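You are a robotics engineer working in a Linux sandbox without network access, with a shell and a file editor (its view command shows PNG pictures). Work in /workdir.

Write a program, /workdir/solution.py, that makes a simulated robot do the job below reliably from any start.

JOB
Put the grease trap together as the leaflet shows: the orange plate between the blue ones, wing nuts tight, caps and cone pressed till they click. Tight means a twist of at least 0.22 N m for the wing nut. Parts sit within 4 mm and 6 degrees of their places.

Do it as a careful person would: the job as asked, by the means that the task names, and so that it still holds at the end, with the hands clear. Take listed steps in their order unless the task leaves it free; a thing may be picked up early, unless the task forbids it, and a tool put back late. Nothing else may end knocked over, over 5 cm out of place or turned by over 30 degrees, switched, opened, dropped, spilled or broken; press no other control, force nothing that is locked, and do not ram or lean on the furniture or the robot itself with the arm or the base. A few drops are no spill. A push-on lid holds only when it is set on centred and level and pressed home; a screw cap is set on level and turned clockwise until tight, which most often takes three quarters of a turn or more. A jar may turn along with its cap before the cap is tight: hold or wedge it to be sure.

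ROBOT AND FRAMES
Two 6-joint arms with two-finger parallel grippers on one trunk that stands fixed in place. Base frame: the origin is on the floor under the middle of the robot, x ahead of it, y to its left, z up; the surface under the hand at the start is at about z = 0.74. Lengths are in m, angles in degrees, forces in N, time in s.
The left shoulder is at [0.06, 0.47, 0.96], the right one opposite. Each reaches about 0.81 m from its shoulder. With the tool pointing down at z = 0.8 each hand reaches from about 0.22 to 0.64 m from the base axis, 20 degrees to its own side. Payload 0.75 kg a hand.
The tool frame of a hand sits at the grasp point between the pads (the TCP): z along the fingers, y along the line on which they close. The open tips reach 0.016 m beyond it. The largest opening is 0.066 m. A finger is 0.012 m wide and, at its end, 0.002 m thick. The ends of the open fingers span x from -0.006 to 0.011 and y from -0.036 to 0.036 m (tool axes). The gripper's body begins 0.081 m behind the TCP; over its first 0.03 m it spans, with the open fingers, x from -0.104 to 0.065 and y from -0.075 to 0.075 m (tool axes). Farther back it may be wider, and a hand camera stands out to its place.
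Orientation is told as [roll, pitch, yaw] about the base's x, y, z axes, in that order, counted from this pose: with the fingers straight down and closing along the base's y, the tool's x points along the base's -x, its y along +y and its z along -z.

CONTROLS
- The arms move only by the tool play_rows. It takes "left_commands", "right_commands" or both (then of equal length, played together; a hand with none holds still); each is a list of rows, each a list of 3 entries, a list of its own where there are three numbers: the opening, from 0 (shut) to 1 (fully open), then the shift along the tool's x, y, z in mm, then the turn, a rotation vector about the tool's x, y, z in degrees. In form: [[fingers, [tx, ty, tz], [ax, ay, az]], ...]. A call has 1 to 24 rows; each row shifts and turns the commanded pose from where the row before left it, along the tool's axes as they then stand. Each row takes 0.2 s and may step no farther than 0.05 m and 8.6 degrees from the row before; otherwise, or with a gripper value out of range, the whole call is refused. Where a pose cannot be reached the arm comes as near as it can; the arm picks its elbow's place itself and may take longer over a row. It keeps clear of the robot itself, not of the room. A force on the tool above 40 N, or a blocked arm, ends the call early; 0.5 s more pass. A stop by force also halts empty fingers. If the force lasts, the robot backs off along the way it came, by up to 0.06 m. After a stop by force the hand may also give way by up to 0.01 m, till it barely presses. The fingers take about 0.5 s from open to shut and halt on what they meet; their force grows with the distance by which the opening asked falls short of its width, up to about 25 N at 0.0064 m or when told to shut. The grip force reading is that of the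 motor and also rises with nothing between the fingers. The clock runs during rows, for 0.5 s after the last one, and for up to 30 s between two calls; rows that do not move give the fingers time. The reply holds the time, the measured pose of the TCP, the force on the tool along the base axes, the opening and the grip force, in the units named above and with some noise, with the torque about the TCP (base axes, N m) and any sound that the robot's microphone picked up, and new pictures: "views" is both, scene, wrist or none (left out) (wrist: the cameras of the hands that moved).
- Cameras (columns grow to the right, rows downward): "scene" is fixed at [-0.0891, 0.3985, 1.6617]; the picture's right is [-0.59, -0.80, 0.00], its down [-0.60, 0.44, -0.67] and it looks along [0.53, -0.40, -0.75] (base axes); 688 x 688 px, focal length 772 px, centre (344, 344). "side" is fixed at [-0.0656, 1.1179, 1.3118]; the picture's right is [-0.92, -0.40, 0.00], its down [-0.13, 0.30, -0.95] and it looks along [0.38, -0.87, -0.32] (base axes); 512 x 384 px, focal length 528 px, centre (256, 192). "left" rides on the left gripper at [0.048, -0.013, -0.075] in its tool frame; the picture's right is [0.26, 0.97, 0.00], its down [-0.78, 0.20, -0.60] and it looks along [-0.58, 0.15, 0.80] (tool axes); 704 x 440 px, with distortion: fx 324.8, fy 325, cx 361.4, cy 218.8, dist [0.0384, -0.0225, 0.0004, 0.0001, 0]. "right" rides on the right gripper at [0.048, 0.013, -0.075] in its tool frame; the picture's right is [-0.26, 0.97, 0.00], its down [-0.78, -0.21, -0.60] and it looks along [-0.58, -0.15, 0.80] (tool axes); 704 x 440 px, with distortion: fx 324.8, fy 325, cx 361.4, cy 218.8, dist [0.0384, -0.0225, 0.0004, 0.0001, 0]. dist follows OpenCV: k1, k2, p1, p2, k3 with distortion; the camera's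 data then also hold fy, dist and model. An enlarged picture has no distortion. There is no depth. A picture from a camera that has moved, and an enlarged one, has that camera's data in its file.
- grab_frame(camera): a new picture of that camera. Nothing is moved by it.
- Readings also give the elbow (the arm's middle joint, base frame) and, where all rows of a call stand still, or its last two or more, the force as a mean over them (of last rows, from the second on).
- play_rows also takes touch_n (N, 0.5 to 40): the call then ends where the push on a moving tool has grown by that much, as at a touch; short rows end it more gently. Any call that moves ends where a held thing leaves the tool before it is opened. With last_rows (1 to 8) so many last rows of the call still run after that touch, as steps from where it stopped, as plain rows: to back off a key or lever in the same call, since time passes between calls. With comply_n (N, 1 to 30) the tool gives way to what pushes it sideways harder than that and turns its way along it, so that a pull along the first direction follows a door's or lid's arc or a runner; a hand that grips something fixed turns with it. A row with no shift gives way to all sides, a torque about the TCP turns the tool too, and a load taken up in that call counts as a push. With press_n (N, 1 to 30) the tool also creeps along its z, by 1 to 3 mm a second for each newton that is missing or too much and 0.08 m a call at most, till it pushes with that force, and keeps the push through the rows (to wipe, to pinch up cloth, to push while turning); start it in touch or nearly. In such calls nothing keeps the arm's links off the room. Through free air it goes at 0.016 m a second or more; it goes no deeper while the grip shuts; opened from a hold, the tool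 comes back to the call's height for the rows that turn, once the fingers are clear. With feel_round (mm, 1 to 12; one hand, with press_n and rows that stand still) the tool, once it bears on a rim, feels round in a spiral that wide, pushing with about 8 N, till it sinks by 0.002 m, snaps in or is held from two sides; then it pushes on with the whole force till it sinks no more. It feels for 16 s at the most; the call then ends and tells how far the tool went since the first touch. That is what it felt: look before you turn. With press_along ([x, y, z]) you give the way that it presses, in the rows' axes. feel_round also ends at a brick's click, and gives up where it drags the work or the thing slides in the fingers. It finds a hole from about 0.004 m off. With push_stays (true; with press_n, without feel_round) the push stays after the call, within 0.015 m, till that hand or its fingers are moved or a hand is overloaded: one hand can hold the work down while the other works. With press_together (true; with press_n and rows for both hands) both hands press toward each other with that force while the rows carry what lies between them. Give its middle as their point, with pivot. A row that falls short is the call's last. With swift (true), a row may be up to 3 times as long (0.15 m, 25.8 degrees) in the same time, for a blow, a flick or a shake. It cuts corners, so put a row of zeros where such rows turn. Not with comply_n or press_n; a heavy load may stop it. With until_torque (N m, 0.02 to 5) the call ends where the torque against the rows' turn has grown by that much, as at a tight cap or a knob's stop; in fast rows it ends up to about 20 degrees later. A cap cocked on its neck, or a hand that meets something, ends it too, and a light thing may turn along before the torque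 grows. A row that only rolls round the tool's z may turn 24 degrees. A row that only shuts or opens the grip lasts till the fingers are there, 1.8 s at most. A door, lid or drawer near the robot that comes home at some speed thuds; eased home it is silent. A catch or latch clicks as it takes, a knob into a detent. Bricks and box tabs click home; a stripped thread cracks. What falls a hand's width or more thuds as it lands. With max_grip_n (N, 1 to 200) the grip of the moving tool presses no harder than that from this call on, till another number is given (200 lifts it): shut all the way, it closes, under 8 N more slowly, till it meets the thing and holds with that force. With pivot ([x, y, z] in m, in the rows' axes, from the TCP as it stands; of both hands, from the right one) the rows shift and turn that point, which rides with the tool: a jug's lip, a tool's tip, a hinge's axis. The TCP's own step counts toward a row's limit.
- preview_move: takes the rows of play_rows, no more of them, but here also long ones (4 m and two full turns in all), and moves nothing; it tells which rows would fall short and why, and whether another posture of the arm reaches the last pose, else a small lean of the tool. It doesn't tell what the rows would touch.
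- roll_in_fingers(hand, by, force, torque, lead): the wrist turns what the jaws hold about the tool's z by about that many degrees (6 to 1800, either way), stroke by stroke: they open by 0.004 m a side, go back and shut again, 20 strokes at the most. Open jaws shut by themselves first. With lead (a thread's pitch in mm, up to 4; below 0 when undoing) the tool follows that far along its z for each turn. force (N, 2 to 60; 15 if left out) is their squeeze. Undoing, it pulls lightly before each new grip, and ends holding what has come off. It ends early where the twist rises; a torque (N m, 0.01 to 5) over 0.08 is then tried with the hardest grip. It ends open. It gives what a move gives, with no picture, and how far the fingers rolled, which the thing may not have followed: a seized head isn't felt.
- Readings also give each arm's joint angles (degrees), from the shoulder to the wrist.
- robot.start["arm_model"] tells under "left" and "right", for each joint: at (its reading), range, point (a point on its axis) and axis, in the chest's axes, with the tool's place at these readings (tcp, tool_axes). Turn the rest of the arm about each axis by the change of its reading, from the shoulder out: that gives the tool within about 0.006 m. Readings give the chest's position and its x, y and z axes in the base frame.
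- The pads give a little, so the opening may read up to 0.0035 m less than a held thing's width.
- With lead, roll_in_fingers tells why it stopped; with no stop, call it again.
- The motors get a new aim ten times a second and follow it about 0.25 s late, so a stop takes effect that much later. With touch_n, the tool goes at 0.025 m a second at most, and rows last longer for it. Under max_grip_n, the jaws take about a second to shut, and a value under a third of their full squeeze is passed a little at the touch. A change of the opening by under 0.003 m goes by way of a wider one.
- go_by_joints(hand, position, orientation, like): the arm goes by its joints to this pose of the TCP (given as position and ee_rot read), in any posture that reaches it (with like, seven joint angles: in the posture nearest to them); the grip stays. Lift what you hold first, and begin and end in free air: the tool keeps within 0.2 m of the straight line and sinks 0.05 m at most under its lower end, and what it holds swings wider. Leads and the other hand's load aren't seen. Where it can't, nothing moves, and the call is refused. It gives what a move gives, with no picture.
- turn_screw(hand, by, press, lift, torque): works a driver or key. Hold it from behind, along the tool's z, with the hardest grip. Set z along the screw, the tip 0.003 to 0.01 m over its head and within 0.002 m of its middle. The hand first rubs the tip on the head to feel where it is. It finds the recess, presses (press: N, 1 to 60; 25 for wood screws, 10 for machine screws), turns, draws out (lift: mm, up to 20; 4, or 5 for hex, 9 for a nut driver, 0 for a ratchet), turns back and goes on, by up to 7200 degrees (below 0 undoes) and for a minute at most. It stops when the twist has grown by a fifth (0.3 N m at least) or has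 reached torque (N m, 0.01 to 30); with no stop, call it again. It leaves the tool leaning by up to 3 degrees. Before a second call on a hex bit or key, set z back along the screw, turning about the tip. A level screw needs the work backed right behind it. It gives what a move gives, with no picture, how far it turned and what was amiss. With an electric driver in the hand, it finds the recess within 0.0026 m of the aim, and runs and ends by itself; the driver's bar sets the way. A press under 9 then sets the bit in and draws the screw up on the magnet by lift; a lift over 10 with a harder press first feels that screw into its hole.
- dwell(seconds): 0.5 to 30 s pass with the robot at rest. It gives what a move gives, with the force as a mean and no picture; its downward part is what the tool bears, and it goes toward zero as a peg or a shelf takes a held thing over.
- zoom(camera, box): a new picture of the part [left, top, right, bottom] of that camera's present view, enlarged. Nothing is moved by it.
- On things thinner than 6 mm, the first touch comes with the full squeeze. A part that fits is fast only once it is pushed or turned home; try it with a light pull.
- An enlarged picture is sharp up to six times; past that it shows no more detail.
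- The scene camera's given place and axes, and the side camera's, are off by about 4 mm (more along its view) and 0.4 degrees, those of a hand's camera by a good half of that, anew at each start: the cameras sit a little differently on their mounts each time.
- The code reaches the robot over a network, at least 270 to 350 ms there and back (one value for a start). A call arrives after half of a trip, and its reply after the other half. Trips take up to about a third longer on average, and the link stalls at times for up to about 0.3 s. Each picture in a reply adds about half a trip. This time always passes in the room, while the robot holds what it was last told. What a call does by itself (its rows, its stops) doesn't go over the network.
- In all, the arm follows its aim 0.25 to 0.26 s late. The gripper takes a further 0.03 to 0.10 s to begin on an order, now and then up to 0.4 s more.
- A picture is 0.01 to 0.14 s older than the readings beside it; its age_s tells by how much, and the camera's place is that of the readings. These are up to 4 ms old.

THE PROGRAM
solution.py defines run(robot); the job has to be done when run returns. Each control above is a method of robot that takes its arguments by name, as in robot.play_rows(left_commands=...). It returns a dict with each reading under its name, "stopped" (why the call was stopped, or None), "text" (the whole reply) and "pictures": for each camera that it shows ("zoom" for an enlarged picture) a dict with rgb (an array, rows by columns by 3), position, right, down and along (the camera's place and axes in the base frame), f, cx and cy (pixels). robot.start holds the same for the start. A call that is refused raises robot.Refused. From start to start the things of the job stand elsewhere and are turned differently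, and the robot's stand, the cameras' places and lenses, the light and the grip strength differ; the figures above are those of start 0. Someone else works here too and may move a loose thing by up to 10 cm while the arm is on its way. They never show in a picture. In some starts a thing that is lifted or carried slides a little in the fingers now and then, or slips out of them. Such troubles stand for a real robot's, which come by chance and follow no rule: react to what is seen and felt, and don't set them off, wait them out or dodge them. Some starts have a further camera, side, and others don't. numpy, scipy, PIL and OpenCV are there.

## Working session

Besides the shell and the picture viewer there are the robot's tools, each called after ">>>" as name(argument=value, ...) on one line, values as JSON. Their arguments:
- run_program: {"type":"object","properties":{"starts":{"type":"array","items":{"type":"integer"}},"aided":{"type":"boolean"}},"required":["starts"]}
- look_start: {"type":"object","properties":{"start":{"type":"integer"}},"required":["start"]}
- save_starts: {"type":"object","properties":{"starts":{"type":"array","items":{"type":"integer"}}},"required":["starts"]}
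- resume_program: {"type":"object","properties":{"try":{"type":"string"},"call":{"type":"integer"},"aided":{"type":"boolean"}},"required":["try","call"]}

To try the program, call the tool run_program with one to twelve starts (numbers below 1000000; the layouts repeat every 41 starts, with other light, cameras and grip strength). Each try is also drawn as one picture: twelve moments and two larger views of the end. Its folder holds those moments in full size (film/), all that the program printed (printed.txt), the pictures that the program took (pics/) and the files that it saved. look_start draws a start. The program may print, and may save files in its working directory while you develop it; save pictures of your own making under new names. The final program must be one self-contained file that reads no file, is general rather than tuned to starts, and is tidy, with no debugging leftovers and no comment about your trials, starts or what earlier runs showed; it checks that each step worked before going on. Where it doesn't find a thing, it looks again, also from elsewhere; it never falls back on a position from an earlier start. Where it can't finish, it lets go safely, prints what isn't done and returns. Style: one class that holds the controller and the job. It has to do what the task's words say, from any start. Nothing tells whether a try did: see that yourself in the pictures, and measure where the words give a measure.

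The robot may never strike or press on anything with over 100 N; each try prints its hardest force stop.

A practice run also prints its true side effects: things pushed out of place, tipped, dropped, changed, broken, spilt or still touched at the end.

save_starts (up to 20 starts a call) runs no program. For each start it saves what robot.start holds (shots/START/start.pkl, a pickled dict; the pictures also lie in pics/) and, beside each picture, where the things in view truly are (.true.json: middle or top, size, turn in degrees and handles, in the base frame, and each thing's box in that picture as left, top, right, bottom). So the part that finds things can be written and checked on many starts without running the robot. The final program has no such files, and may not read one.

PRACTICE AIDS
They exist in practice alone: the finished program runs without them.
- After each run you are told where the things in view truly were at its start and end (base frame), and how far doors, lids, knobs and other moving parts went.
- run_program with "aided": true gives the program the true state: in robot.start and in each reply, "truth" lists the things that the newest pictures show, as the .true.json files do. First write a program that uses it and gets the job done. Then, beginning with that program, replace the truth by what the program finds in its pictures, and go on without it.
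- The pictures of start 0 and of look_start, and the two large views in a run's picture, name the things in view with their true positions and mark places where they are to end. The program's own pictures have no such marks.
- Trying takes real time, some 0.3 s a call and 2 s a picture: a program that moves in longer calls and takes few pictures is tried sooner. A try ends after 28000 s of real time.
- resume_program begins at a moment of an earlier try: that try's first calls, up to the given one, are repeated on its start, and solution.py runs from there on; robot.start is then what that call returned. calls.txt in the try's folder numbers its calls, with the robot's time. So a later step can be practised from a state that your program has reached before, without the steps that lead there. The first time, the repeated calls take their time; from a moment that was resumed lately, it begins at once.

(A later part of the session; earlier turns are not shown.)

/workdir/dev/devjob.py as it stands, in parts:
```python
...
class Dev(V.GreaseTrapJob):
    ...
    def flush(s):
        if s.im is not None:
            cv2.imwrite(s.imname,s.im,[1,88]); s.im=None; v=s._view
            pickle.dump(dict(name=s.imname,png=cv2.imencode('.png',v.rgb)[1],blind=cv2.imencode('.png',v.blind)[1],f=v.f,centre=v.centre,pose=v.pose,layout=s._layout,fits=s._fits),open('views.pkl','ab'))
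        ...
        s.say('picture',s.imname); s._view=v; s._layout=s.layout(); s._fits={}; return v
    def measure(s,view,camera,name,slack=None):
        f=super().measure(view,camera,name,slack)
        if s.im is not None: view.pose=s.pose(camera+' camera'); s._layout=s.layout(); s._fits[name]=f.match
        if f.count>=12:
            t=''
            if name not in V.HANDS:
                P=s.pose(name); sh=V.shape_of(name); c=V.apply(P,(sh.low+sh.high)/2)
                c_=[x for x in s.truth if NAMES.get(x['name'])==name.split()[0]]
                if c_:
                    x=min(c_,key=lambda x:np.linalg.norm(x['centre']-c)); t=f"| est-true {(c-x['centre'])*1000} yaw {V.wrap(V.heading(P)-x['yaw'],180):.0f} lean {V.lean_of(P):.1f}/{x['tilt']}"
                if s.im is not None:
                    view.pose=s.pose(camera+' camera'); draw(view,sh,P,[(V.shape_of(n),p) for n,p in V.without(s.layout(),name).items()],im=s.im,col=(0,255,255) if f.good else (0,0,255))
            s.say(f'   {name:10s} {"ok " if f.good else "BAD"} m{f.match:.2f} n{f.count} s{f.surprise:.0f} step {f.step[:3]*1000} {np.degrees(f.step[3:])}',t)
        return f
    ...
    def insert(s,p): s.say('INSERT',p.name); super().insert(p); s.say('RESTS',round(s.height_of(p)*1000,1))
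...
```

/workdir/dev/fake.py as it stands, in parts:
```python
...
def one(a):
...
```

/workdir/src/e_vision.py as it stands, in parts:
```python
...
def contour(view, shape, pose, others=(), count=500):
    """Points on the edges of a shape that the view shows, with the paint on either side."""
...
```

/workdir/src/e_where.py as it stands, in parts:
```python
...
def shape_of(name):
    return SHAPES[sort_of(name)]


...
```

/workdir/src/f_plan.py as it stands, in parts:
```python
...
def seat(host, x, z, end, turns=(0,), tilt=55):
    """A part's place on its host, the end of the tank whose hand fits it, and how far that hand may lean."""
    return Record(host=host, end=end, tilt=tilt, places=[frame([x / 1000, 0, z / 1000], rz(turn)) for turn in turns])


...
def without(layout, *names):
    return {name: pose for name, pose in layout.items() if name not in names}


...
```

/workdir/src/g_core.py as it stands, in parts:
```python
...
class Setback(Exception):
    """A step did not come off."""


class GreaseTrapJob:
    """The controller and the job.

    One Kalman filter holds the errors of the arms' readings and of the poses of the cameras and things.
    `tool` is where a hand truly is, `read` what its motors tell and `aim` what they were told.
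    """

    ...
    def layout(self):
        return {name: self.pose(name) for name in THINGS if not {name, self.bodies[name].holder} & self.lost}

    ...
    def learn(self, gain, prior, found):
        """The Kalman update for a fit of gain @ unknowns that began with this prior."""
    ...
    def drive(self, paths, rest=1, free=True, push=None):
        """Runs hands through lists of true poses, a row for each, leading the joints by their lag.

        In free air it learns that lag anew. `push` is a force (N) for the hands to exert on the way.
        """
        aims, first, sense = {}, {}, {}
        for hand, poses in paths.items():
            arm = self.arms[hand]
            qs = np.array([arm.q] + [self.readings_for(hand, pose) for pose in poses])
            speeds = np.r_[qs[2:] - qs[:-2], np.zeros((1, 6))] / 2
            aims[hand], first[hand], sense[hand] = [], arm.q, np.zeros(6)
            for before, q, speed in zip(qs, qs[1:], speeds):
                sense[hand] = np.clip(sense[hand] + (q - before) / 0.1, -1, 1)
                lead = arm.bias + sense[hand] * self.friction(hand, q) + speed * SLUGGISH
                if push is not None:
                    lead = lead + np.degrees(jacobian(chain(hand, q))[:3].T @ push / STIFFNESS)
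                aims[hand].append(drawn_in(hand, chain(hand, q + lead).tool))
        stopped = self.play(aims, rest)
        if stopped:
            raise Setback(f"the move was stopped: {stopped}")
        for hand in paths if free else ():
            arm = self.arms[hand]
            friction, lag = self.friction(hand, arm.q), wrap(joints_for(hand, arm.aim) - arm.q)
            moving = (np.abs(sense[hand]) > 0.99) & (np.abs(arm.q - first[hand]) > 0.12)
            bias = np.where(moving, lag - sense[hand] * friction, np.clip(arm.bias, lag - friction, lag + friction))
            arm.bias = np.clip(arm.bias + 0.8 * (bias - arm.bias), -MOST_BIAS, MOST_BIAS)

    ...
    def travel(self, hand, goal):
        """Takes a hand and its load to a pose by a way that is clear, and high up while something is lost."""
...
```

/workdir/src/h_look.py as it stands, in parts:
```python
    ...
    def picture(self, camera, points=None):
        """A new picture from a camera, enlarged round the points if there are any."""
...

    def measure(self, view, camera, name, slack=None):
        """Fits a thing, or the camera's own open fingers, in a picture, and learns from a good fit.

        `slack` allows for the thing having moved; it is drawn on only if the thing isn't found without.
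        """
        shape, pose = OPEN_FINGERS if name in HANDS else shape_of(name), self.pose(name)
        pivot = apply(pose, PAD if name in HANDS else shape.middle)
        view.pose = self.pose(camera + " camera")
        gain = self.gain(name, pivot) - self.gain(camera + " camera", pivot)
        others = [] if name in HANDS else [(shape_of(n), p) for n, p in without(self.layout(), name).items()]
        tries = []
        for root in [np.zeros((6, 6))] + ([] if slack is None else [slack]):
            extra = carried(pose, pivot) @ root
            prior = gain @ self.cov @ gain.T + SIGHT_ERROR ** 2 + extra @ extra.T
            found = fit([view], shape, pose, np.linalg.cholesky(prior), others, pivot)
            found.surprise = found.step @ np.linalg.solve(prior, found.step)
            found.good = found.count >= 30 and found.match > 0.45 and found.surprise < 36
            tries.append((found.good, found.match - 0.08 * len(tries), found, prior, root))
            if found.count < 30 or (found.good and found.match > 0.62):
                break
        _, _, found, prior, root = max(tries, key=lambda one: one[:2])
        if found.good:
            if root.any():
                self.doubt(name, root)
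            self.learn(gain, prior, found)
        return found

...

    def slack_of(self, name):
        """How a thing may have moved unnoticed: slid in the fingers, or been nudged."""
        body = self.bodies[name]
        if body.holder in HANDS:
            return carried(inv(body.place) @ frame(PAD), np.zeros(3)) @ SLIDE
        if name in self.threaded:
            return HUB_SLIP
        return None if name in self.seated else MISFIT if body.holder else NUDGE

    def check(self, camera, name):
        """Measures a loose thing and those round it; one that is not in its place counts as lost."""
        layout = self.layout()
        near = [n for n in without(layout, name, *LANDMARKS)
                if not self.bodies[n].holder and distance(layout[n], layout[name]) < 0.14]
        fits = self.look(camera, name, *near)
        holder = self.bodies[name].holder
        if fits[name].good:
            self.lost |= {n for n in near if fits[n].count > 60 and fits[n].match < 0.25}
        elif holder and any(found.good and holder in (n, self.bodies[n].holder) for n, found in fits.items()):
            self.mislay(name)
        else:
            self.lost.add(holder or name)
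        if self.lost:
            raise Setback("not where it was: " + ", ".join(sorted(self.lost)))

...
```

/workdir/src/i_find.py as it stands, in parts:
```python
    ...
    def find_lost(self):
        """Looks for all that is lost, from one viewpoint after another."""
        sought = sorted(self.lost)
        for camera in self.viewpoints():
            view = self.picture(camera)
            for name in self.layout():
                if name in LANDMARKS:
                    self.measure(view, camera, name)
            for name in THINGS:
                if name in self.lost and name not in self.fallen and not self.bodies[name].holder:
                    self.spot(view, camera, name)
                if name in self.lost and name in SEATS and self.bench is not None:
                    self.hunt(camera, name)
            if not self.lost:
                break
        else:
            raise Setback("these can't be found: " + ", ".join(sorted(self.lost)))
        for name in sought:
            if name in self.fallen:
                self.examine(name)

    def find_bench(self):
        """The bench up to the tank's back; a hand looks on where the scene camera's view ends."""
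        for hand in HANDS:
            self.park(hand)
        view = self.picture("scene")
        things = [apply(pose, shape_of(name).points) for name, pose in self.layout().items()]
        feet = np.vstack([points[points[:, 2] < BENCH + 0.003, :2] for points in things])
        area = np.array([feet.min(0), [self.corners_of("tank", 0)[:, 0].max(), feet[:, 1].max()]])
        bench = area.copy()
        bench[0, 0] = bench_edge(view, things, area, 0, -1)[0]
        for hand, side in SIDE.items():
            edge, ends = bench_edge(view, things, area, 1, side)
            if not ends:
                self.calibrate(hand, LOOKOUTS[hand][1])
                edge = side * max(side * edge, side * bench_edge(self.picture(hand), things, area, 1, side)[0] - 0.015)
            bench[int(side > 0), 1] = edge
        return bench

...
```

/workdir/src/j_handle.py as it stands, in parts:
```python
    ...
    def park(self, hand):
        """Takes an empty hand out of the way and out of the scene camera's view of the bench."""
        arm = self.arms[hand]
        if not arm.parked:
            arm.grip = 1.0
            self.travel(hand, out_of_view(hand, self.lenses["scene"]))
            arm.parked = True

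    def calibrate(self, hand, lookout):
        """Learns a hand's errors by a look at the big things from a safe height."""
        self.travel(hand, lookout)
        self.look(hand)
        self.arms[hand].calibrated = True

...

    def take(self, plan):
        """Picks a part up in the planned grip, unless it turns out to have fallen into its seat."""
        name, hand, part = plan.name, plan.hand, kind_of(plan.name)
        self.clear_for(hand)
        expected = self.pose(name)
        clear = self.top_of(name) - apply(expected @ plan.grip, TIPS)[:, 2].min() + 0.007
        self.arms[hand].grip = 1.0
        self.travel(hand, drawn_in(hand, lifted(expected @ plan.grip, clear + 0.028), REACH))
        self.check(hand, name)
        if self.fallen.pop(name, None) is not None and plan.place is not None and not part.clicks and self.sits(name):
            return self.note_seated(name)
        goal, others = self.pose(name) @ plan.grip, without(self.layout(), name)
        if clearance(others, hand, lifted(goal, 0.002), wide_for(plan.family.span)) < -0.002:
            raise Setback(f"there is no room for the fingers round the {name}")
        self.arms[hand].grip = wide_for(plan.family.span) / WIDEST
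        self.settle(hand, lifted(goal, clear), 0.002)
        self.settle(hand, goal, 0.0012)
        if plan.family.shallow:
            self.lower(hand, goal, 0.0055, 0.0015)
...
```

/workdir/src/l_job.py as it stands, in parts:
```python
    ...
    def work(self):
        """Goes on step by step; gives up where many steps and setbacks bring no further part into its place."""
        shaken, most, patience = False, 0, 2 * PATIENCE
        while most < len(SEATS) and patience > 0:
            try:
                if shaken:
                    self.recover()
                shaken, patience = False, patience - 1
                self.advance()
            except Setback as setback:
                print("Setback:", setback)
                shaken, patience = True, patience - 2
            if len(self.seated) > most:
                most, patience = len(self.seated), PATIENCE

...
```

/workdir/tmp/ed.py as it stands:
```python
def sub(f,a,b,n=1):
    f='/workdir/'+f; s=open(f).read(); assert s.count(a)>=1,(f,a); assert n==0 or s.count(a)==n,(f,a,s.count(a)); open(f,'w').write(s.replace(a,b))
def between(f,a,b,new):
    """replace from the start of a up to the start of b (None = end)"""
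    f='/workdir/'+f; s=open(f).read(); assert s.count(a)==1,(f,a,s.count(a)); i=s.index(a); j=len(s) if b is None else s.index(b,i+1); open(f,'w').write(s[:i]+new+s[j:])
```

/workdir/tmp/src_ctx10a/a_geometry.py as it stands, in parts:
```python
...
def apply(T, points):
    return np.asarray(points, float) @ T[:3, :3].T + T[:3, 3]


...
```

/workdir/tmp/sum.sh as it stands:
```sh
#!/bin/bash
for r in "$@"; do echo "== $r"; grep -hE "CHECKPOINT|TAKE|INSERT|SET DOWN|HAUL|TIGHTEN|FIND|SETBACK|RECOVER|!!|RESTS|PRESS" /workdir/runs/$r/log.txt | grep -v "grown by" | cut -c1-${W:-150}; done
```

```bash
cd /workdir; grep -h "!!" runs/03[4-7]*/log.txt | sed -e 's/^\[[^]]*\]//' -e 's/[0-9.]\+/N/g' | cut -c1-200 | sort | uniq -c | sort -rn | head -20; W=170 tmp/sum.sh 037_start69 | sed -n 1,50p
```

```text
     18    !! play_rows None {'heard': 'snap'}
     17    !! play_rows stopped in row N (left hand): the force on the tool passed its limit at N N (the readings are from after the stop); the commanded pose is now the measured one {}
      7    !! play_rows stopped in row N (left hand): the torque grew by the amount asked; the commanded pose is now the measured one {}
      6    !! play_rows stopped in row N (right hand): the torque grew by the amount asked; the commanded pose is now the measured one {}
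      5    !! play_rows None {'the left tool went since the first touch': [N, -N, -N]}
      5    !! play_rows None {'the left tool went since the first touch': [-N, N, -N]}
      3    !! play_rows stopped in row N (right hand): it sank and bears again, or is held from two sides; the commanded pose is now the measured one {'the right tool went since the first touch': [N, N, -N]}
      3    !! play_rows stopped in row N (right hand): it sank and bears again, or is held from two sides; the commanded pose is now the measured one {'the right tool went since the first touch': [-N, -N, -N]
      2    !! play_rows stopped in row N (left hand): it sank and bears again, or is held from two sides; the commanded pose is now the measured one {'the left tool went since the first touch': [N, -N, -N]}
      2    !! play_rows stopped in row N (left hand): it sank and bears again, or is held from two sides; the commanded pose is now the measured one {'the left tool went since the first touch': [-N, N, -N]}
      2    !! play_rows stopped in row N (left hand): it sank and bears again, or is held from two sides; the commanded pose is now the measured one {'the left tool went since the first touch': [-N, -N, -N]}
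      1    !! play_rows stopped in row N (right hand): it sank and bears again, or is held from two sides; the commanded pose is now the measured one {'the right tool went since the first touch': [-N, N, -N]}
      1    !! play_rows stopped in row N (left hand): the held thing left the tool; the commanded pose is now the measured one {}
      1    !! play_rows None {'the right tool went since the first touch': [N, N, -N]}
== 037_start69
[2 t0 r5] FIND {'tank', 'nut out', 'cone', 'baffle in', 'baffle out', 'vent', 'pipe', 'weir', 'rack', 'lid', 'basket', 'cap', 'nut in'}
[23 t39 r74] FIND bench [[-0.283, -0.696], [0.075, 0.65]]
[24 t42 r77] CHECKPOINT surveyed
[24 t42 r77] TAKE basket left tilt 0 cost 0.1
[31 t54 r100] SET DOWN basket left [0.37 0.3  0.74]
[43 t74 r133] TAKE pipe right tilt 10 cost 0.1
[55 t103 r168] SET DOWN pipe right [ 0.37 -0.28  0.74]
[68 t126 r205] TAKE cap right tilt 20 cost 0.9
[71 t137 r220] SETBACK not where it was: cone
[72 t139 r222] CHECKPOINT setback
[72 t139 r222] RECOVER
[76 t145 r230] FIND {'cone'}
[81 t158 r250] TAKE cap right tilt 20 cost 0.9
[90 t182 r280] SET DOWN cap right [ 0.49 -0.28  0.74]
[105 t214 r343] TAKE nut in left tilt 28 cost 3.5
[108 t229 r358]   !! play_rows stopped in row 4 (left hand): the force on the tool passed its limit at 40 N (the readings are from after the stop); the commanded pose is 
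[108 t229 r358] SETBACK the move was stopped: stopped in row 4 (left hand): the force on the tool passed its limit at 40 N (the readings are from after the stop); the com
[109 t230 r360] CHECKPOINT setback
[109 t230 r360] RECOVER
[114 t238 r371] TAKE nut in left tilt 28 cost 3.5
[115 t242 r375]   !! play_rows stopped in row 8 (left hand): the force on the tool passed its limit at 44 N (the readings are from after the stop); the commanded pose is 
[115 t242 r375] SETBACK the move was stopped: stopped in row 8 (left hand): the force on the tool passed its limit at 44 N (the readings are from after the stop); the com
[116 t243 r378] CHECKPOINT setback
[116 t243 r378] RECOVER
[121 t251 r389] TAKE nut in left tilt 28 cost 3.5
[122 t254 r393]   !! play_rows stopped in row 6 (left hand): the force on the tool passed its limit at 47 N (the readings are from after the stop); the commanded pose is 
[122 t254 r393] SETBACK the move was stopped: stopped in row 6 (left hand): the force on the tool passed its limit at 47 N (the readings are from after the stop); the com
[123 t256 r396] CHECKPOINT setback
[123 t256 r396] RECOVER
[128 t263 r407] TAKE nut in left tilt 28 cost 3.5
[129 t267 r410]   !! play_rows stopped in row 6 (left hand): the force on the tool passed its limit at 44 N (the readings are from after the stop); the commanded pose is 
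[129 t267 r410] SETBACK the move was stopped: stopped in row 6 (left hand): the force on the tool passed its limit at 44 N (the readings are from after the stop); the com
[130 t268 r412] CHECKPOINT setback
[130 t268 r412] RECOVER
[135 t275 r422] TAKE nut in left tilt 28 cost 3.5
[136 t279 r426]   !! play_rows stopped in row 5 (left hand): the force on the tool passed its limit at 40 N (the readings are from after the stop); the commanded pose is 
[136 t279 r426] SETBACK the move was stopped: stopped in row 5 (left hand): the force on the tool passed its limit at 40 N (the readings are from after the stop); the com
[137 t280 r427] CHECKPOINT setback
[137 t280 r427] RECOVER
[142 t288 r437] TAKE nut in left tilt 28 cost 3.5
[143 t291 r440]   !! play_rows stopped in row 6 (left hand): the force on the tool passed its limit at 50 N (the readings are from after the stop); the commanded pose is 
[143 t291 r440] SETBACK the move was stopped: stopped in row 6 (left hand): the force on the tool passed its limit at 50 N (the readings are from after the stop); the com
[144 t292 r443] CHECKPOINT setback
[144 t292 r443] RECOVER
[149 t300 r453] TAKE nut in left tilt 28 cost 3.5
[150 t303 r457]   !! play_rows stopped in row 6 (left hand): the force on the tool passed its limit at 41 N (the readings are from after the stop); the commanded pose is 
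[150 t303 r457] SETBACK the move was stopped: stopped in row 6 (left hand): the force on the tool passed its limit at 41 N (the readings are from after the stop); the com
[151 t304 r458] CHECKPOINT setback
[151 t304 r458] RECOVER
```

```bash
cd /workdir; for r in 035_start65 037_start68 037_start71 035_start64 037_start70; do W=110 tmp/sum.sh $r | awk '/==/{print} /TAKE pipe/{p=1} /TAKE (cap|lid|nut|cone|vent|basket|baffle|weir)/{p=0} p{print}'; done; grep -c . tmp/fk0.txt; head -5 tmp/fk0.txt | cut -c1-300
```

```text
== 035_start65
[75 t189 r257] TAKE pipe left tilt 0 cost 0.0
[85 t221 r281] SET DOWN pipe left [0.41 0.27 0.74]
[377 t775 r946] TAKE pipe left tilt 28 cost 5.1
[385 t797 r967] INSERT pipe
[399 t844 r1024]   !! play_rows None {'the left tool went since the first touch': [0.0008, -0.0004, -0.0014]}
[399 t844 r1024] PRESS 9 height 18.8 clicked set() [ 4.5  -6.2   9.2  -0.14  0.09 -0.03]
[412 t864 r1060]   !! play_rows stopped in row 4 (left hand): it sank and bears again, or is held from two sid
[412 t864 r1060] PRESS 9 height -2.1 clicked set() [ 0.7  -1.4   1.3  -0.01 -0.14  0.04]
[414 t866 r1065] RESTS -1.1
[420 t877 r1077] CHECKPOINT pipe
== 037_start68
[355 t617 r1033] TAKE pipe left tilt 28 cost 4.8
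[363 t634 r1063] INSERT pipe
[376 t673 r1159]   !! play_rows None {'the left tool went since the first touch': [-0.0013, 0.0009, -0.0004]}
[376 t673 r1159] PRESS 9 height 21.0 clicked set() [-4.3   6.    7.4  -0.24 -0.34  0.08]
[392 t707 r1246]   !! play_rows None {'the left tool went since the first touch': [-0.0018, 0.0012, -0.0003]}
[392 t707 r1246] PRESS 9 height 20.7 clicked set() [-5.3   5.9   7.7  -0.15 -0.39  0.05]
[405 t724 r1291]   !! play_rows stopped in row 4 (left hand): it sank and bears again, or is held from two sid
[405 t724 r1291] PRESS 9 height -0.5 clicked set() [ 5.7  -6.6   4.9   0.42  0.15 -0.15]
[407 t725 r1295] RESTS 0.8
[413 t734 r1308] CHECKPOINT pipe
== 037_start71
[348 t612 r1026] TAKE pipe left tilt 28 cost 5.2
[358 t632 r1058] INSERT pipe
[371 t670 r1150]   !! play_rows None {'the left tool went since the first touch': [0.0021, -0.0034, -0.0006]}
[371 t670 r1150] PRESS 9 height 20.0 clicked set() [ 2.5  -2.8  13.1   0.35  0.54 -0.18]
[384 t687 r1197]   !! play_rows stopped in row 4 (left hand): it sank and bears again, or is held from two sid
[384 t687 r1197] PRESS 9 height -0.5 clicked set() [-1.    1.   -0.2   0.01 -0.13  0.09]
[387 t707 r1249]   !! play_rows None {'the left tool went since the first touch': [-0.0023, 0.0041, -0.0007]}
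[387 t707 r1249] PRESS 15 height -1.0 clicked set() [-5.6   6.9   9.2  -0.16 -0.08  0.13]
[389 t708 r1255] RESTS 2.2
[395 t716 r1269] CHECKPOINT pipe
== 035_start64
[21 t60 r104] TAKE pipe right tilt 35 cost 2.0
[32 t92 r132] SET DOWN pipe right [ 0.32 -0.21  0.74]
[368 t708 r888] TAKE pipe right tilt 10 cost 0.8
[379 t738 r918] INSERT pipe
[389 t766 r955]   !! play_rows stopped in row 4 (right hand): it sank and bears again, or is held from two sid
[389 t766 r955] PRESS 9 height -0.6 clicked set() [-0.4  -0.6   2.9   0.03 -0.1   0.02]
[391 t767 r959] RESTS -1.8
[397 t778 r971] CHECKPOINT pipe
== 037_start70
[358 t621 r1046] TAKE pipe left tilt 28 cost 5.0
[367 t636 r1073] INSERT pipe
[383 t683 r1180]   !! play_rows None {'the left tool went since the first touch': [0.0012, -0.0029, -0.0019]}
[383 t683 r1180] PRESS 9 height -3.1 clicked set() [ 3.1  -6.7  12.5   0.25  0.28 -0.09]
[386 t696 r1214]   !! play_rows stopped in row 4 (left hand): it sank and bears again, or is held from two sid
[386 t696 r1214] PRESS 15 height -2.6 clicked set() [ 5.4  -6.2   2.5   0.32  0.14 -0.11]
[388 t697 r1220] RESTS 2.6
[394 t706 r1234] CHECKPOINT pipe
42
1/0 ok t1305 c599 p108 cpu17 >basket:l0 >pipe:r10 >cap:r10 >nut in:l20 >cone:r0 HAUL[0.38 0.02]@278 basket:l0 baffle in:l35 baffle out:l35 weir:l20 pipe:r10 cap:r20 lid:r10 nut in:l0 nut out:r0 cone:r35 vent:r0
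0/0 ok t1328 c617 p112 cpu18 >basket:l0 >pipe:r28 >cap:r10 >nut in:l0 >nut out:r20 >cone:r0 HAUL[0.38 0.02]@320 basket:l0 baffle in:l20 baffle out:l28 weir:l20 pipe:r10 cap:r0 lid:r20 nut in:l0 nut out:r0 cone:r35 vent:r10
2/0 ok t1323 c616 p112 cpu18 >basket:l10 >pipe:l49 >cap:r20 >nut in:l20 >nut out:r20 >cone:r0 HAUL[0.39 0.02]@312 basket:l0 baffle in:l28 baffle out:l35 weir:l42 pipe:r10 cap:r0 lid:r20 nut in:l0 nut out:r0 cone:r35 vent:r0
3/0 ok t1300 c598 p108 cpu19 >pipe:r35 >cap:r20 >nut in:l20 >nut out:r10 >cone:r0 HAUL[0.38 0.02]@267 basket:l0 baffle in:l10 baffle out:l28 weir:l20 pipe:r10 cap:r0 lid:r20 nut in:l0 nut out:r0 cone:r35 vent:r20
5/0 ok t1310 c615 p112 cpu15 >basket:l0 >pipe:r10 >cap:r20 >nut in:l0 >cone:r0 >nut out:r0 HAUL[0.38 0.02]@308 basket:l0 baffle in:l10 baffle out:l28 weir:l10 pipe:r10 cap:r0 lid:r20 nut in:l0 nut out:r0 cone:r35 vent:r0
```

```bash
cd /workdir; cp -r src tmp/src_ctx11a; cd tmp; cat > e11.py <<'EOF'
from ed import *
between('src/h_look.py','    def measure(self, view','    def slack_of(self','''    def measure(self, view, camera, name, *doubts):
        """Fits a thing, or the camera's own open fingers, in a picture, and learns from a good fit.

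        `doubts` are ever wider ways in which the filter may be wrong; each is drawn on only if the fit is poor without.
        """
        shape, pose = OPEN_FINGERS if name in HANDS else shape_of(name), self.pose(name)
        pivot = apply(pose, PAD if name in HANDS else shape.middle)
        view.pose = self.pose(camera + " camera")
        gain = self.gain(name, pivot) - self.gain(camera + " camera", pivot)
        others = [] if name in HANDS else [(shape_of(n), p) for n, p in without(self.layout(), name).items()]
        tries = []
        for root, least in zip([np.zeros_like(gain.T), *doubts], (0.45, 0.45, 0.6)):
            prior = gain @ (self.cov + root @ root.T) @ gain.T + SIGHT_ERROR ** 2
            found = fit([view], shape, pose, np.linalg.cholesky(prior), others, pivot)
            found.surprise = found.step @ np.linalg.solve(prior, found.step)
            found.good = found.count >= 30 and found.match > least and found.surprise < 36
            tries.append((found.good, found.match - 0.08 * len(tries), found, prior, root))
            if found.count < 30 or (found.good and found.match > 0.62):
                break
        _, _, found, prior, root = max(tries, key=lambda one: one[:2])
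        if found.good:
            self.cov += root @ root.T
            self.learn(gain, prior, found)
        return found

    def leeway(self, rows, root):
        """A root of covariance over all the filter's unknowns, from one over these."""
        return np.eye(len(self.state))[:, rows] @ root

    def edge_count(self, view, name):
        """How many points of a thing's edges a picture is expected to show."""
        others = [(shape_of(n), pose) for n, pose in without(self.layout(), name).items()]
        return len(contour(view, shape_of(name), self.pose(name), others).at)

    def take_bearings(self, view, camera, marks):
        """Measures those of the marks that are well in view, the plainest first; they tell where the camera is.

        If the plainest doesn't fit in a hand's picture, either it has moved or the hand is off.
        """
        counts = {name: self.edge_count(view, name) for name in marks
                  if name in self.layout() and self.bodies[name].holder not in HANDS}
        fits = {}
        for name in sorted(counts, key=counts.get, reverse=True):
            doubts = ()
            if camera in HANDS and not fits and counts[name] > 200:
                root = np.c_[self.leeway(self.bodies[self.bodies[name].holder or name].rows, 3 * NUDGE),
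                             self.leeway(self.arms[camera].rows, ARM_ERROR / 2)]
                doubts = root / 4, root
            if counts[name] > 100:
                fits[name] = self.measure(view, camera, name, *doubts)
        return fits

    def look(self, camera, *names, points=None, marks=LANDMARKS):
        """Measures these things in a new picture, after the marks."""
        view = self.picture(camera, points)
        fits = self.take_bearings(view, camera, [name for name in marks if name not in names])
        for name in names:
            slack = self.slack_of(name)
            doubts = () if slack is None else [self.leeway(self.bodies[name].rows, slack)]
            fits[name] = self.measure(view, camera, name, *doubts)
        return fits

''')
sub('src/h_look.py','''        holder = self.bodies[name].holder
        if fits[name].good:''','''        holder = self.bodies[name].holder
        stand = [found.good for n, found in fits.items() if n != name and holder in (n, self.bodies[n].holder)]
        if fits[name].good:''')
sub('src/h_look.py','''        elif holder and any(found.good and holder in (n, self.bodies[n].holder) for n, found in fits.items()):''','''        elif holder and (any(stand) or not stand):''')
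sub('src/i_find.py','''            for name in self.layout():
                if name in LANDMARKS:
                    self.measure(view, camera, name)
''','''            self.take_bearings(view, camera, LANDMARKS)
''')
sub('src/i_find.py','''                self.calibrate(hand, LOOKOUTS[hand][1])
''','''                self.clear_for(hand)
                self.travel(hand, LOOKOUTS[hand][1])
''')
between('src/j_handle.py','    def calibrate(self','    def take(self','''    def calibrate(self, hand):
        """Learns a hand's errors by a look at the things from a safe height, from more places if one tells little."""
        for lookout in LOOKOUTS[hand]:
            self.travel(hand, lookout)
            fits = self.look(hand, marks=THINGS).values()
            if sum(found.count for found in fits if found.good and found.match > 0.6) > 400:
                break
        self.arms[hand].calibrated = True

    def clear_for(self, hand):
        """Gets a hand ready for work, with the other one parked."""
        self.park(OTHER[hand])
        if not self.arms[hand].calibrated:
            self.calibrate(hand)

''')
sub('src/j_handle.py','''    def take(self, plan):
        """Picks a part up in the planned grip, unless it turns out to have fallen into its seat."""
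''','''    def take(self, plan):
        """Goes for a part; a grip in which the hand runs into something is less favoured from then on."""
        try:
            self.pick_up(plan)
        except Bump:
            plan.family.cost += 1.5
            raise

    def pick_up(self, plan):
        """Picks a part up in the planned grip, unless it turns out to have fallen into its seat."""
''')
sub('src/g_core.py','''    """A step did not come off."""

''','''    """A step did not come off."""
    weight = 2


class Bump(Setback):
    """A hand has run into something."""
    weight = 6

''')
sub('src/g_core.py','''        if stopped:
            raise Setback(f"the move was stopped: {stopped}")
''','''        if stopped and "left the tool" in stopped:
            raise Setback("the part has slipped out of the fingers")
        if stopped:
            for hand in paths:
                self.arms[hand].calibrated = False
            raise Bump(f"the move was {stopped}")
''')
sub('src/l_job.py','patience - 2','patience - setback.weight')
sub('dev/devjob.py','''    def measure(s,view,camera,name,slack=None):
        f=super().measure(view,camera,name,slack)''','''    def measure(s,view,camera,name,*doubts):
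        tr=np.trace(s.cov); f=super().measure(view,camera,name,*doubts); wide=' WIDE' if np.trace(s.cov)>tr+1e-9 else \'\'''')
sub('dev/devjob.py','''{np.degrees(f.step[3:])}',t)''','''{np.degrees(f.step[3:])}'+wide,t)''')
sub('dev/fake.py','    def measure(s,view,camera,name,slack=None):','''    def edge_count(s,view,name): return 250
    def measure(s,view,camera,name,*doubts):''')
EOF
python e11.py; cd ..; grep -n "measure(" src/*.py; grep -n "the move was\|slipped" dev/*.py src/*.py | cut -c1-160; grep -h "!!" runs/0[0-3]*/log.txt | sed -e 's/^\[[^]]*\]//' -e 's/[0-9.]\+/N/g' -e 's/{.*//' | cut -c1-200 | sort | uniq -c | sort -rn | head -20
```

```text
src/h_look.py:37:                self.arms[camera].mount_known = self.measure(view, camera, camera).good
src/h_look.py:40:    def measure(self, view, camera, name, *doubts):
src/h_look.py:89:                fits[name] = self.measure(view, camera, name, *doubts)
src/h_look.py:99:            fits[name] = self.measure(view, camera, name, *doubts)
src/i_find.py:46:            self.measure(close, camera, own)
src/i_find.py:108:                self.measure(best.view, camera, name)
src/g_core.py:248:            raise Setback("the part has slipped out of the fingers")
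src/g_core.py:252:            raise Bump(f"the move was {stopped}")
     63    !! play_rows None 
     31    !! play_rows stopped in row N (right hand): it sank and bears again, or is held from two sides; the commanded pose is now the measured one 
     21    !! play_rows stopped in row N (left hand): the force on the tool passed its limit at N N (the readings are from after the stop); the commanded pose is now the measured one 
     11    !! play_rows stopped in row N (left hand): the torque grew by the amount asked; the commanded pose is now the measured one 
     10    !! play_rows stopped in row N (left hand): it sank and bears again, or is held from two sides; the commanded pose is now the measured one 
      9    !! play_rows stopped in row N (right hand): the torque grew by the amount asked; the commanded pose is now the measured one 
      2    !! play_rows stopped in row N (right hand): the held thing left the tool; the commanded pose is now the measured one 
      2    !! play_rows stopped in row N (left hand): the held thing left the tool; the commanded pose is now the measured one 
      2    !! go_by_joints None 
      1    !! play_rows stopped in row N (left hand): the arm was blocked; the commanded pose is now the measured one 
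      1    !! dwell None 
```

```bash
cd /workdir; cat > solution.py <<'EOF'
import sys; sys.path.insert(0,'/workdir/dev')
from devjob import *
class Stop(Exception): pass
class D(Dev):
    def haul(s,p): raise Stop
def run(robot):
    J=D(robot)
    try: J.run()
    except Stop: pass
    finally: J.flush()
EOF
ls runs/037_start69/cp_* | head -4; (P=1 python dev/fake.py 0 0 0 1 2 3 -v 2>&1 | cut -c1-400)
```

```text
runs/037_start69/cp_109_t230.2_setback.json
runs/037_start69/cp_109_t230.2_setback.pkl
runs/037_start69/cp_116_t243.2_setback.json
runs/037_start69/cp_116_t243.2_setback.pkl
1/0 ok t1309 c600 p108 cpu14 >basket:l0 >pipe:r10 >cap:r10 >nut in:l20 >cone:r0 HAUL[0.38 0.02]@279 basket:l0 baffle in:l35 baffle out:l35 weir:l20 pipe:r10 cap:r20 lid:r10 nut in:l0 nut out:r0 cone:r35 vent:r0
2/0 ok t1326 c618 p112 cpu15 >basket:l10 >pipe:l49 >cap:r20 >nut in:l20 >nut out:r20 >cone:r0 HAUL[0.39 0.02]@312 basket:l0 baffle in:l35 baffle out:l35 weir:l42 pipe:r10 cap:r0 lid:r20 nut in:l0 nut out:r0 cone:r35 vent:r0
3/0 ok t1296 c598 p108 cpu16 >pipe:r35 >cap:r20 >nut in:l20 >nut out:r10 >cone:r0 HAUL[0.38 0.02]@267 basket:l0 baffle in:l10 baffle out:l28 weir:l20 pipe:r10 cap:r0 lid:r20 nut in:l0 nut out:r0 cone:r35 vent:r20
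ok 3.0 of 3 mean time 1310.216666666667
```

>>> resume_program(try="037_start69", call=24)

```text
start 69: the program ran to its end; ended at 346 s after 147 calls; force stops 0; side effects: none; picture: runs/038_start69/film.png
truly, at the start (base frame, m): baffle plate middle [0.614, 0.226, 0.801], turned -80.0 degrees; weir plate middle [0.605, 0.28, 0.801], turned -80.0 degrees; baffle plate middle [0.624, 0.172, 0.801], turned -80.0 degrees; scrap basket middle [0.41, 0.221, 0.774], turned 167.0 degrees; standpipe middle [0.317, 0.045, 0.782], turned 110.0 degrees; trap lid middle [0.46, -0.464, 0.756], turned -154.0 degrees; pipe cap middle [0.411, -0.05, 0.748], turned 81.0 degrees; wing nut middle [0.415, 0.036, 0.752], turned -125.0 degrees; wing nut middle [0.301, -0.103, 0.752], turned -144.0 degrees; inlet cone middle [0.402, -0.163, 0.768], turned 81.0 degrees; vent cap middle [0.307, -0.161, 0.749], turned -72.0 degrees; grease trap tank middle [0.535, -0.05, 0.808], turned -90.0 degrees; slotted drying block middle [0.614, 0.226, 0.767], turned -80.0 degrees
truly, at the end (base frame, m): baffle plate middle [0.614, 0.226, 0.801], turned -80.0 degrees; weir plate middle [0.605, 0.28, 0.801], turned -80.0 degrees; baffle plate middle [0.624, 0.172, 0.801], turned -80.0 degrees; scrap basket middle [0.374, 0.293, 0.774], turned 90.0 degrees; standpipe middle [0.376, -0.285, 0.782], turned 78.0 degrees; trap lid middle [0.46, -0.464, 0.756], turned -154.0 degrees; pipe cap middle [0.495, -0.285, 0.748], turned -123.0 degrees; wing nut middle [0.496, 0.392, 0.752], turned 166.0 degrees; wing nut middle [0.333, -0.227, 0.752], turned -91.0 degrees; inlet cone middle [0.434, -0.246, 0.768], turned 96.0 degrees; vent cap middle [0.307, -0.161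, 0.749], turned -72.0 degrees; grease trap tank middle [0.535, -0.05, 0.808], turned -90.0 degrees; grease trap leaflet middle [0.775, -0.402, 0.873], turned -91.0 degrees
resuming /workdir/runs/037_start69/cp_24_t41.8_surveyed.pkl
Setback: not where it was: cone
```

```bash
cd /workdir; grep -E "picture|  (ok |BAD) m|TAKE|SET DOWN|SETBACK" runs/038_start69/log.txt | cut -c1-140 | head -90
```

```text
[24 t42 r1] TAKE basket left tilt 0 cost 0.1
[26 t46 r7] picture v017_left.jpg
[26 t46 r8]    rack       ok  m0.67 n634 s21 step [-13.72 -13.6    4.98] [ 0.8  -2.29  0.24] 
[26 t46 r8]    basket     ok  m0.70 n456 s12 step [-4.01 -3.4   1.31] [-0.14  0.63  0.12] 
[31 t54 r18] picture v018_left.jpg
[31 t54 r18]    rack       ok  m0.76 n207 s8 step [-1.38 -0.65  1.97] [ 0.11 -0.58  0.03] 
[31 t54 r18]    basket     ok  m0.67 n382 s1 step [-0.27  0.67 -0.6 ] [ 0.29 -0.15 -0.06] 
[31 t54 r18] SET DOWN basket left [0.37 0.3  0.74]
[33 t60 r28] picture v019_left.jpg
[33 t60 r28]    rack       ok  m0.76 n227 s2 step [-0.19 -2.79  0.81] [-0.06 -0.07 -0.35] 
[33 t60 r28]    basket     ok  m0.67 n379 s3 step [-0.14 -0.4   0.13] [-0.69 -0.13  0.02] 
[43 t74 r48] picture v020_left.jpg
[43 t74 r48]    rack       ok  m0.80 n243 s1 step [ 0.28 -0.87  0.22] [-0.12 -0.16  0.06] 
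[43 t74 r48]    basket     ok  m0.74 n430 s5 step [ 1.21 -1.12  0.18] [-0.2  -0.4  -0.15] 
[43 t74 r49] TAKE pipe right tilt 10 cost 0.1
[48 t90 r67] picture v021_right.jpg
[48 t90 r67]    tank       ok  m0.75 n429 s7 step [-8.82  1.51 -3.34] [ 3.39  2.94 -2.33] 
[48 t90 r67]    lid        ok  m0.78 n399 s1 step [ 0.74 -0.36  0.8 ] [-0.09 -0.04  0.01] 
[48 t90 r67]    cone       ok  m0.84 n156 s5 step [-0.17 -0.86  0.23] [0.08 0.1  0.15] 
[50 t94 r73] picture v022_right.jpg
[50 t94 r73]    rack       ok  m0.83 n388 s2 step [-1.4   0.04  3.26] [ 0.36 -0.19 -0.2 ] 
[50 t94 r73]    pipe       ok  m0.72 n312 s7 step [ 0.57 -0.52 -0.84] [-0.28  0.    0.27] 
[50 t94 r73]    cap        ok  m0.92 n72 s4 step [-0.22  0.25 -0.93] [0.18 0.14 0.01] 
[50 t94 r73]    nut in     ok  m0.86 n94 s0 step [-0.09  0.17 -0.04] [ 0.01  0.   -0.04] 
[57 t105 r87] picture v023_right.jpg
[57 t105 r88]    rack       ok  m0.81 n225 s0 step [-0.16  0.28  1.18] [ 0.09 -0.08  0.01] 
[57 t105 r88]    pipe       ok  m0.68 n327 s1 step [ 0.71  0.84 -0.01] [-0.12  0.39  0.1 ] 
[57 t105 r88] SET DOWN pipe right [ 0.37 -0.28  0.74]
[60 t113 r103] picture v024_right.jpg
[60 t113 r103]    lid        ok  m0.83 n356 s5 step [-3.99  0.6   0.67] [-0.12  0.38  0.16] 
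[60 t113 r103]    tank       ok  m0.57 n101 s12 step [ 1.09 -1.19 -1.01] [-0.32 -0.28 -0.03] 
[60 t113 r103]    pipe       ok  m0.69 n328 s0 step [-0.01  0.03 -0.01] [-0.02  0.07  0.18] 
[70 t128 r125] picture v025_right.jpg
[70 t128 r126]    lid        ok  m0.80 n349 s5 step [-0.94  0.44  1.54] [-0.06  0.38 -0.01] 
[70 t128 r126]    tank       ok  m0.68 n211 s4 step [ 0.14 -0.81  0.32] [-0.03 -0.06  0.02] 
[70 t128 r126]    pipe       ok  m0.69 n300 s8 step [-0.84 -0.81 -1.23] [ 0.08 -0.01 -0.15] 
[70 t128 r127] TAKE cap right tilt 20 cost 0.9
[73 t139 r139] picture v026_right.jpg
[73 t139 r139]    cap        ok  m0.87 n103 s4 step [-2.49 -0.26 -0.46] [-0.03  0.27  0.09] 
[73 t139 r139]    cone       BAD m0.00 n72 s0 step [-0.2   0.08 -0.17] [ 0.07  0.01 -0.07] 
[73 t139 r139] SETBACK not where it was: cone
[82 t160 r162] picture v027_scene.jpg
[82 t160 r162]    tank       ok  m0.79 n573 s2 step [-0.24 -0.01 -0.27] [ 0.03 -0.06  0.02] 
[82 t160 r162]    rack       ok  m0.76 n385 s4 step [ 0.59 -0.66  0.21] [ 0.02 -0.04 -0.14] 
[82 t160 r162]    lid        ok  m0.83 n356 s1 step [-0.09 -0.1   0.17] [-0.04 -0.02 -0.02] 
[83 t160 r165] picture v028_scene.jpg
[83 t160 r165]    cone       ok  m0.88 n447 s2 step [-0.03  0.04  0.34] [-0.06 -0.1   0.3 ] 
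[83 t160 r166] TAKE cap right tilt 20 cost 0.9
[87 t176 r183] picture v029_right.jpg
[87 t176 r183]    cap        ok  m0.89 n105 s1 step [-0.97  0.08 -0.04] [0.05 0.09 0.03] 
[92 t183 r193] picture v030_right.jpg
[92 t183 r194]    cap        ok  m0.95 n111 s1 step [ 1.17 -0.4  -0.27] [ 0.31 -0.06 -0.07] 
[92 t183 r194] SET DOWN cap right [ 0.49 -0.28  0.74]
[96 t200 r225] picture v031_right.jpg
[96 t200 r225]    lid        ok  m0.90 n352 s7 step [-0.82 -2.74 -1.56] [-0.31  0.15  0.16] 
[96 t200 r226]    cap        ok  m0.93 n113 s0 step [-0.02  0.01  0.03] [ 0.22  0.25 -0.1 ] 
[105 t213 r246] picture v032_right.jpg
[105 t213 r247]    lid        ok  m0.84 n398 s2 step [-0.   -0.67 -0.64] [-0.13  0.1   0.06] 
[105 t213 r247]    cap        ok  m0.83 n103 s0 step [ 0.07 -0.73 -0.04] [ 0.01 -0.03 -0.25] 
[105 t213 r248] TAKE nut in left tilt 28 cost 3.5
[109 t228 r265] picture v033_left.jpg
[109 t228 r265]    rack       ok  m0.83 n216 s3 step [2.14 0.72 1.21] [ 0.42 -0.13  0.3 ] 
[109 t228 r265]    tank       ok  m0.89 n131 s2 step [ 0.08  0.54 -0.53] [ 0.09 -0.19 -0.1 ] 
[109 t228 r265]    nut in     ok  m0.87 n197 s4 step [-0.14  0.41 -0.49] [ 0.01 -0.23 -0.11] 
[114 t236 r278] picture v034_left.jpg
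[114 t236 r278]    rack       ok  m0.83 n188 s3 step [ 0.94  0.21 -0.24] [ 0.08 -0.09  0.11] 
[114 t236 r278]    nut in     ok  m0.79 n190 s1 step [-0.32 -0.13 -0.22] [-0.02  0.15 -0.75] 
[114 t236 r278] SET DOWN nut in left [0.49 0.4  0.74]
[118 t250 r303] picture v035_left.jpg
[118 t250 r303]    rack       ok  m0.90 n160 s6 step [ 2.36 -4.22  0.62] [-0.42  0.18  0.19] 
[118 t250 r303]    nut in     ok  m0.78 n189 s9 step [ 0.05  0.66 -0.87] [-0.04  0.26 -0.02] 
[127 t263 r323] picture v036_left.jpg
[127 t263 r324]    rack       ok  m0.87 n278 s1 step [ 0.2  -0.48  0.21] [-0.21 -0.07  0.09] 
[127 t263 r324]    tank       ok  m0.70 n113 s8 step [ 0.31  0.05 -3.33] [ 0.5  -0.04  0.09] 
[127 t263 r324]    nut in     ok  m0.81 n202 s2 step [ 1.32 -1.41  0.58] [0.11 0.02 0.18] 
[127 t263 r325] TAKE nut out right tilt 0 cost 0.1
[132 t281 r345] picture v037_right.jpg
[132 t281 r345]    nut out    ok  m0.73 n151 s4 step [-0.06  0.94  1.65] [-0.   -0.1  -0.19] 
[132 t281 r345]    vent       ok  m0.85 n193 s19 step [ 0.43 -0.01 -1.59] [0.76 0.73 0.63] 
[137 t288 r357] picture v038_right.jpg
[137 t288 r357]    nut out    ok  m0.85 n195 s3 step [0.44 0.2  0.45] [ 1.44  0.12 -0.42] 
[137 t288 r357] SET DOWN nut out right [ 0.33 -0.22  0.74]
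[139 t294 r368] picture v039_right.jpg
[139 t294 r368]    nut out    ok  m0.86 n195 s6 step [ 0.02 -0.06  0.24] [-0.18  0.74  0.19] 
[148 t308 r388] picture v040_right.jpg
[148 t308 r388]    nut out    ok  m0.73 n158 s2 step [-0.85 -0.53  0.33] [ 0.1   0.46 -0.34] 
[148 t308 r391] TAKE cone right tilt 0 cost 0.0
[150 t314 r398] picture v041_right.jpg
[150 t314 r398]    tank       ok  m0.79 n259 s1 step [-0.64 -0.25  0.2 ] [ 0.14  0.05 -0.08] 
[150 t314 r398]    lid        ok  m0.88 n159 s2 step [ 0.68  0.01 -0.18] [-0.09 -0.09  0.08] 
```

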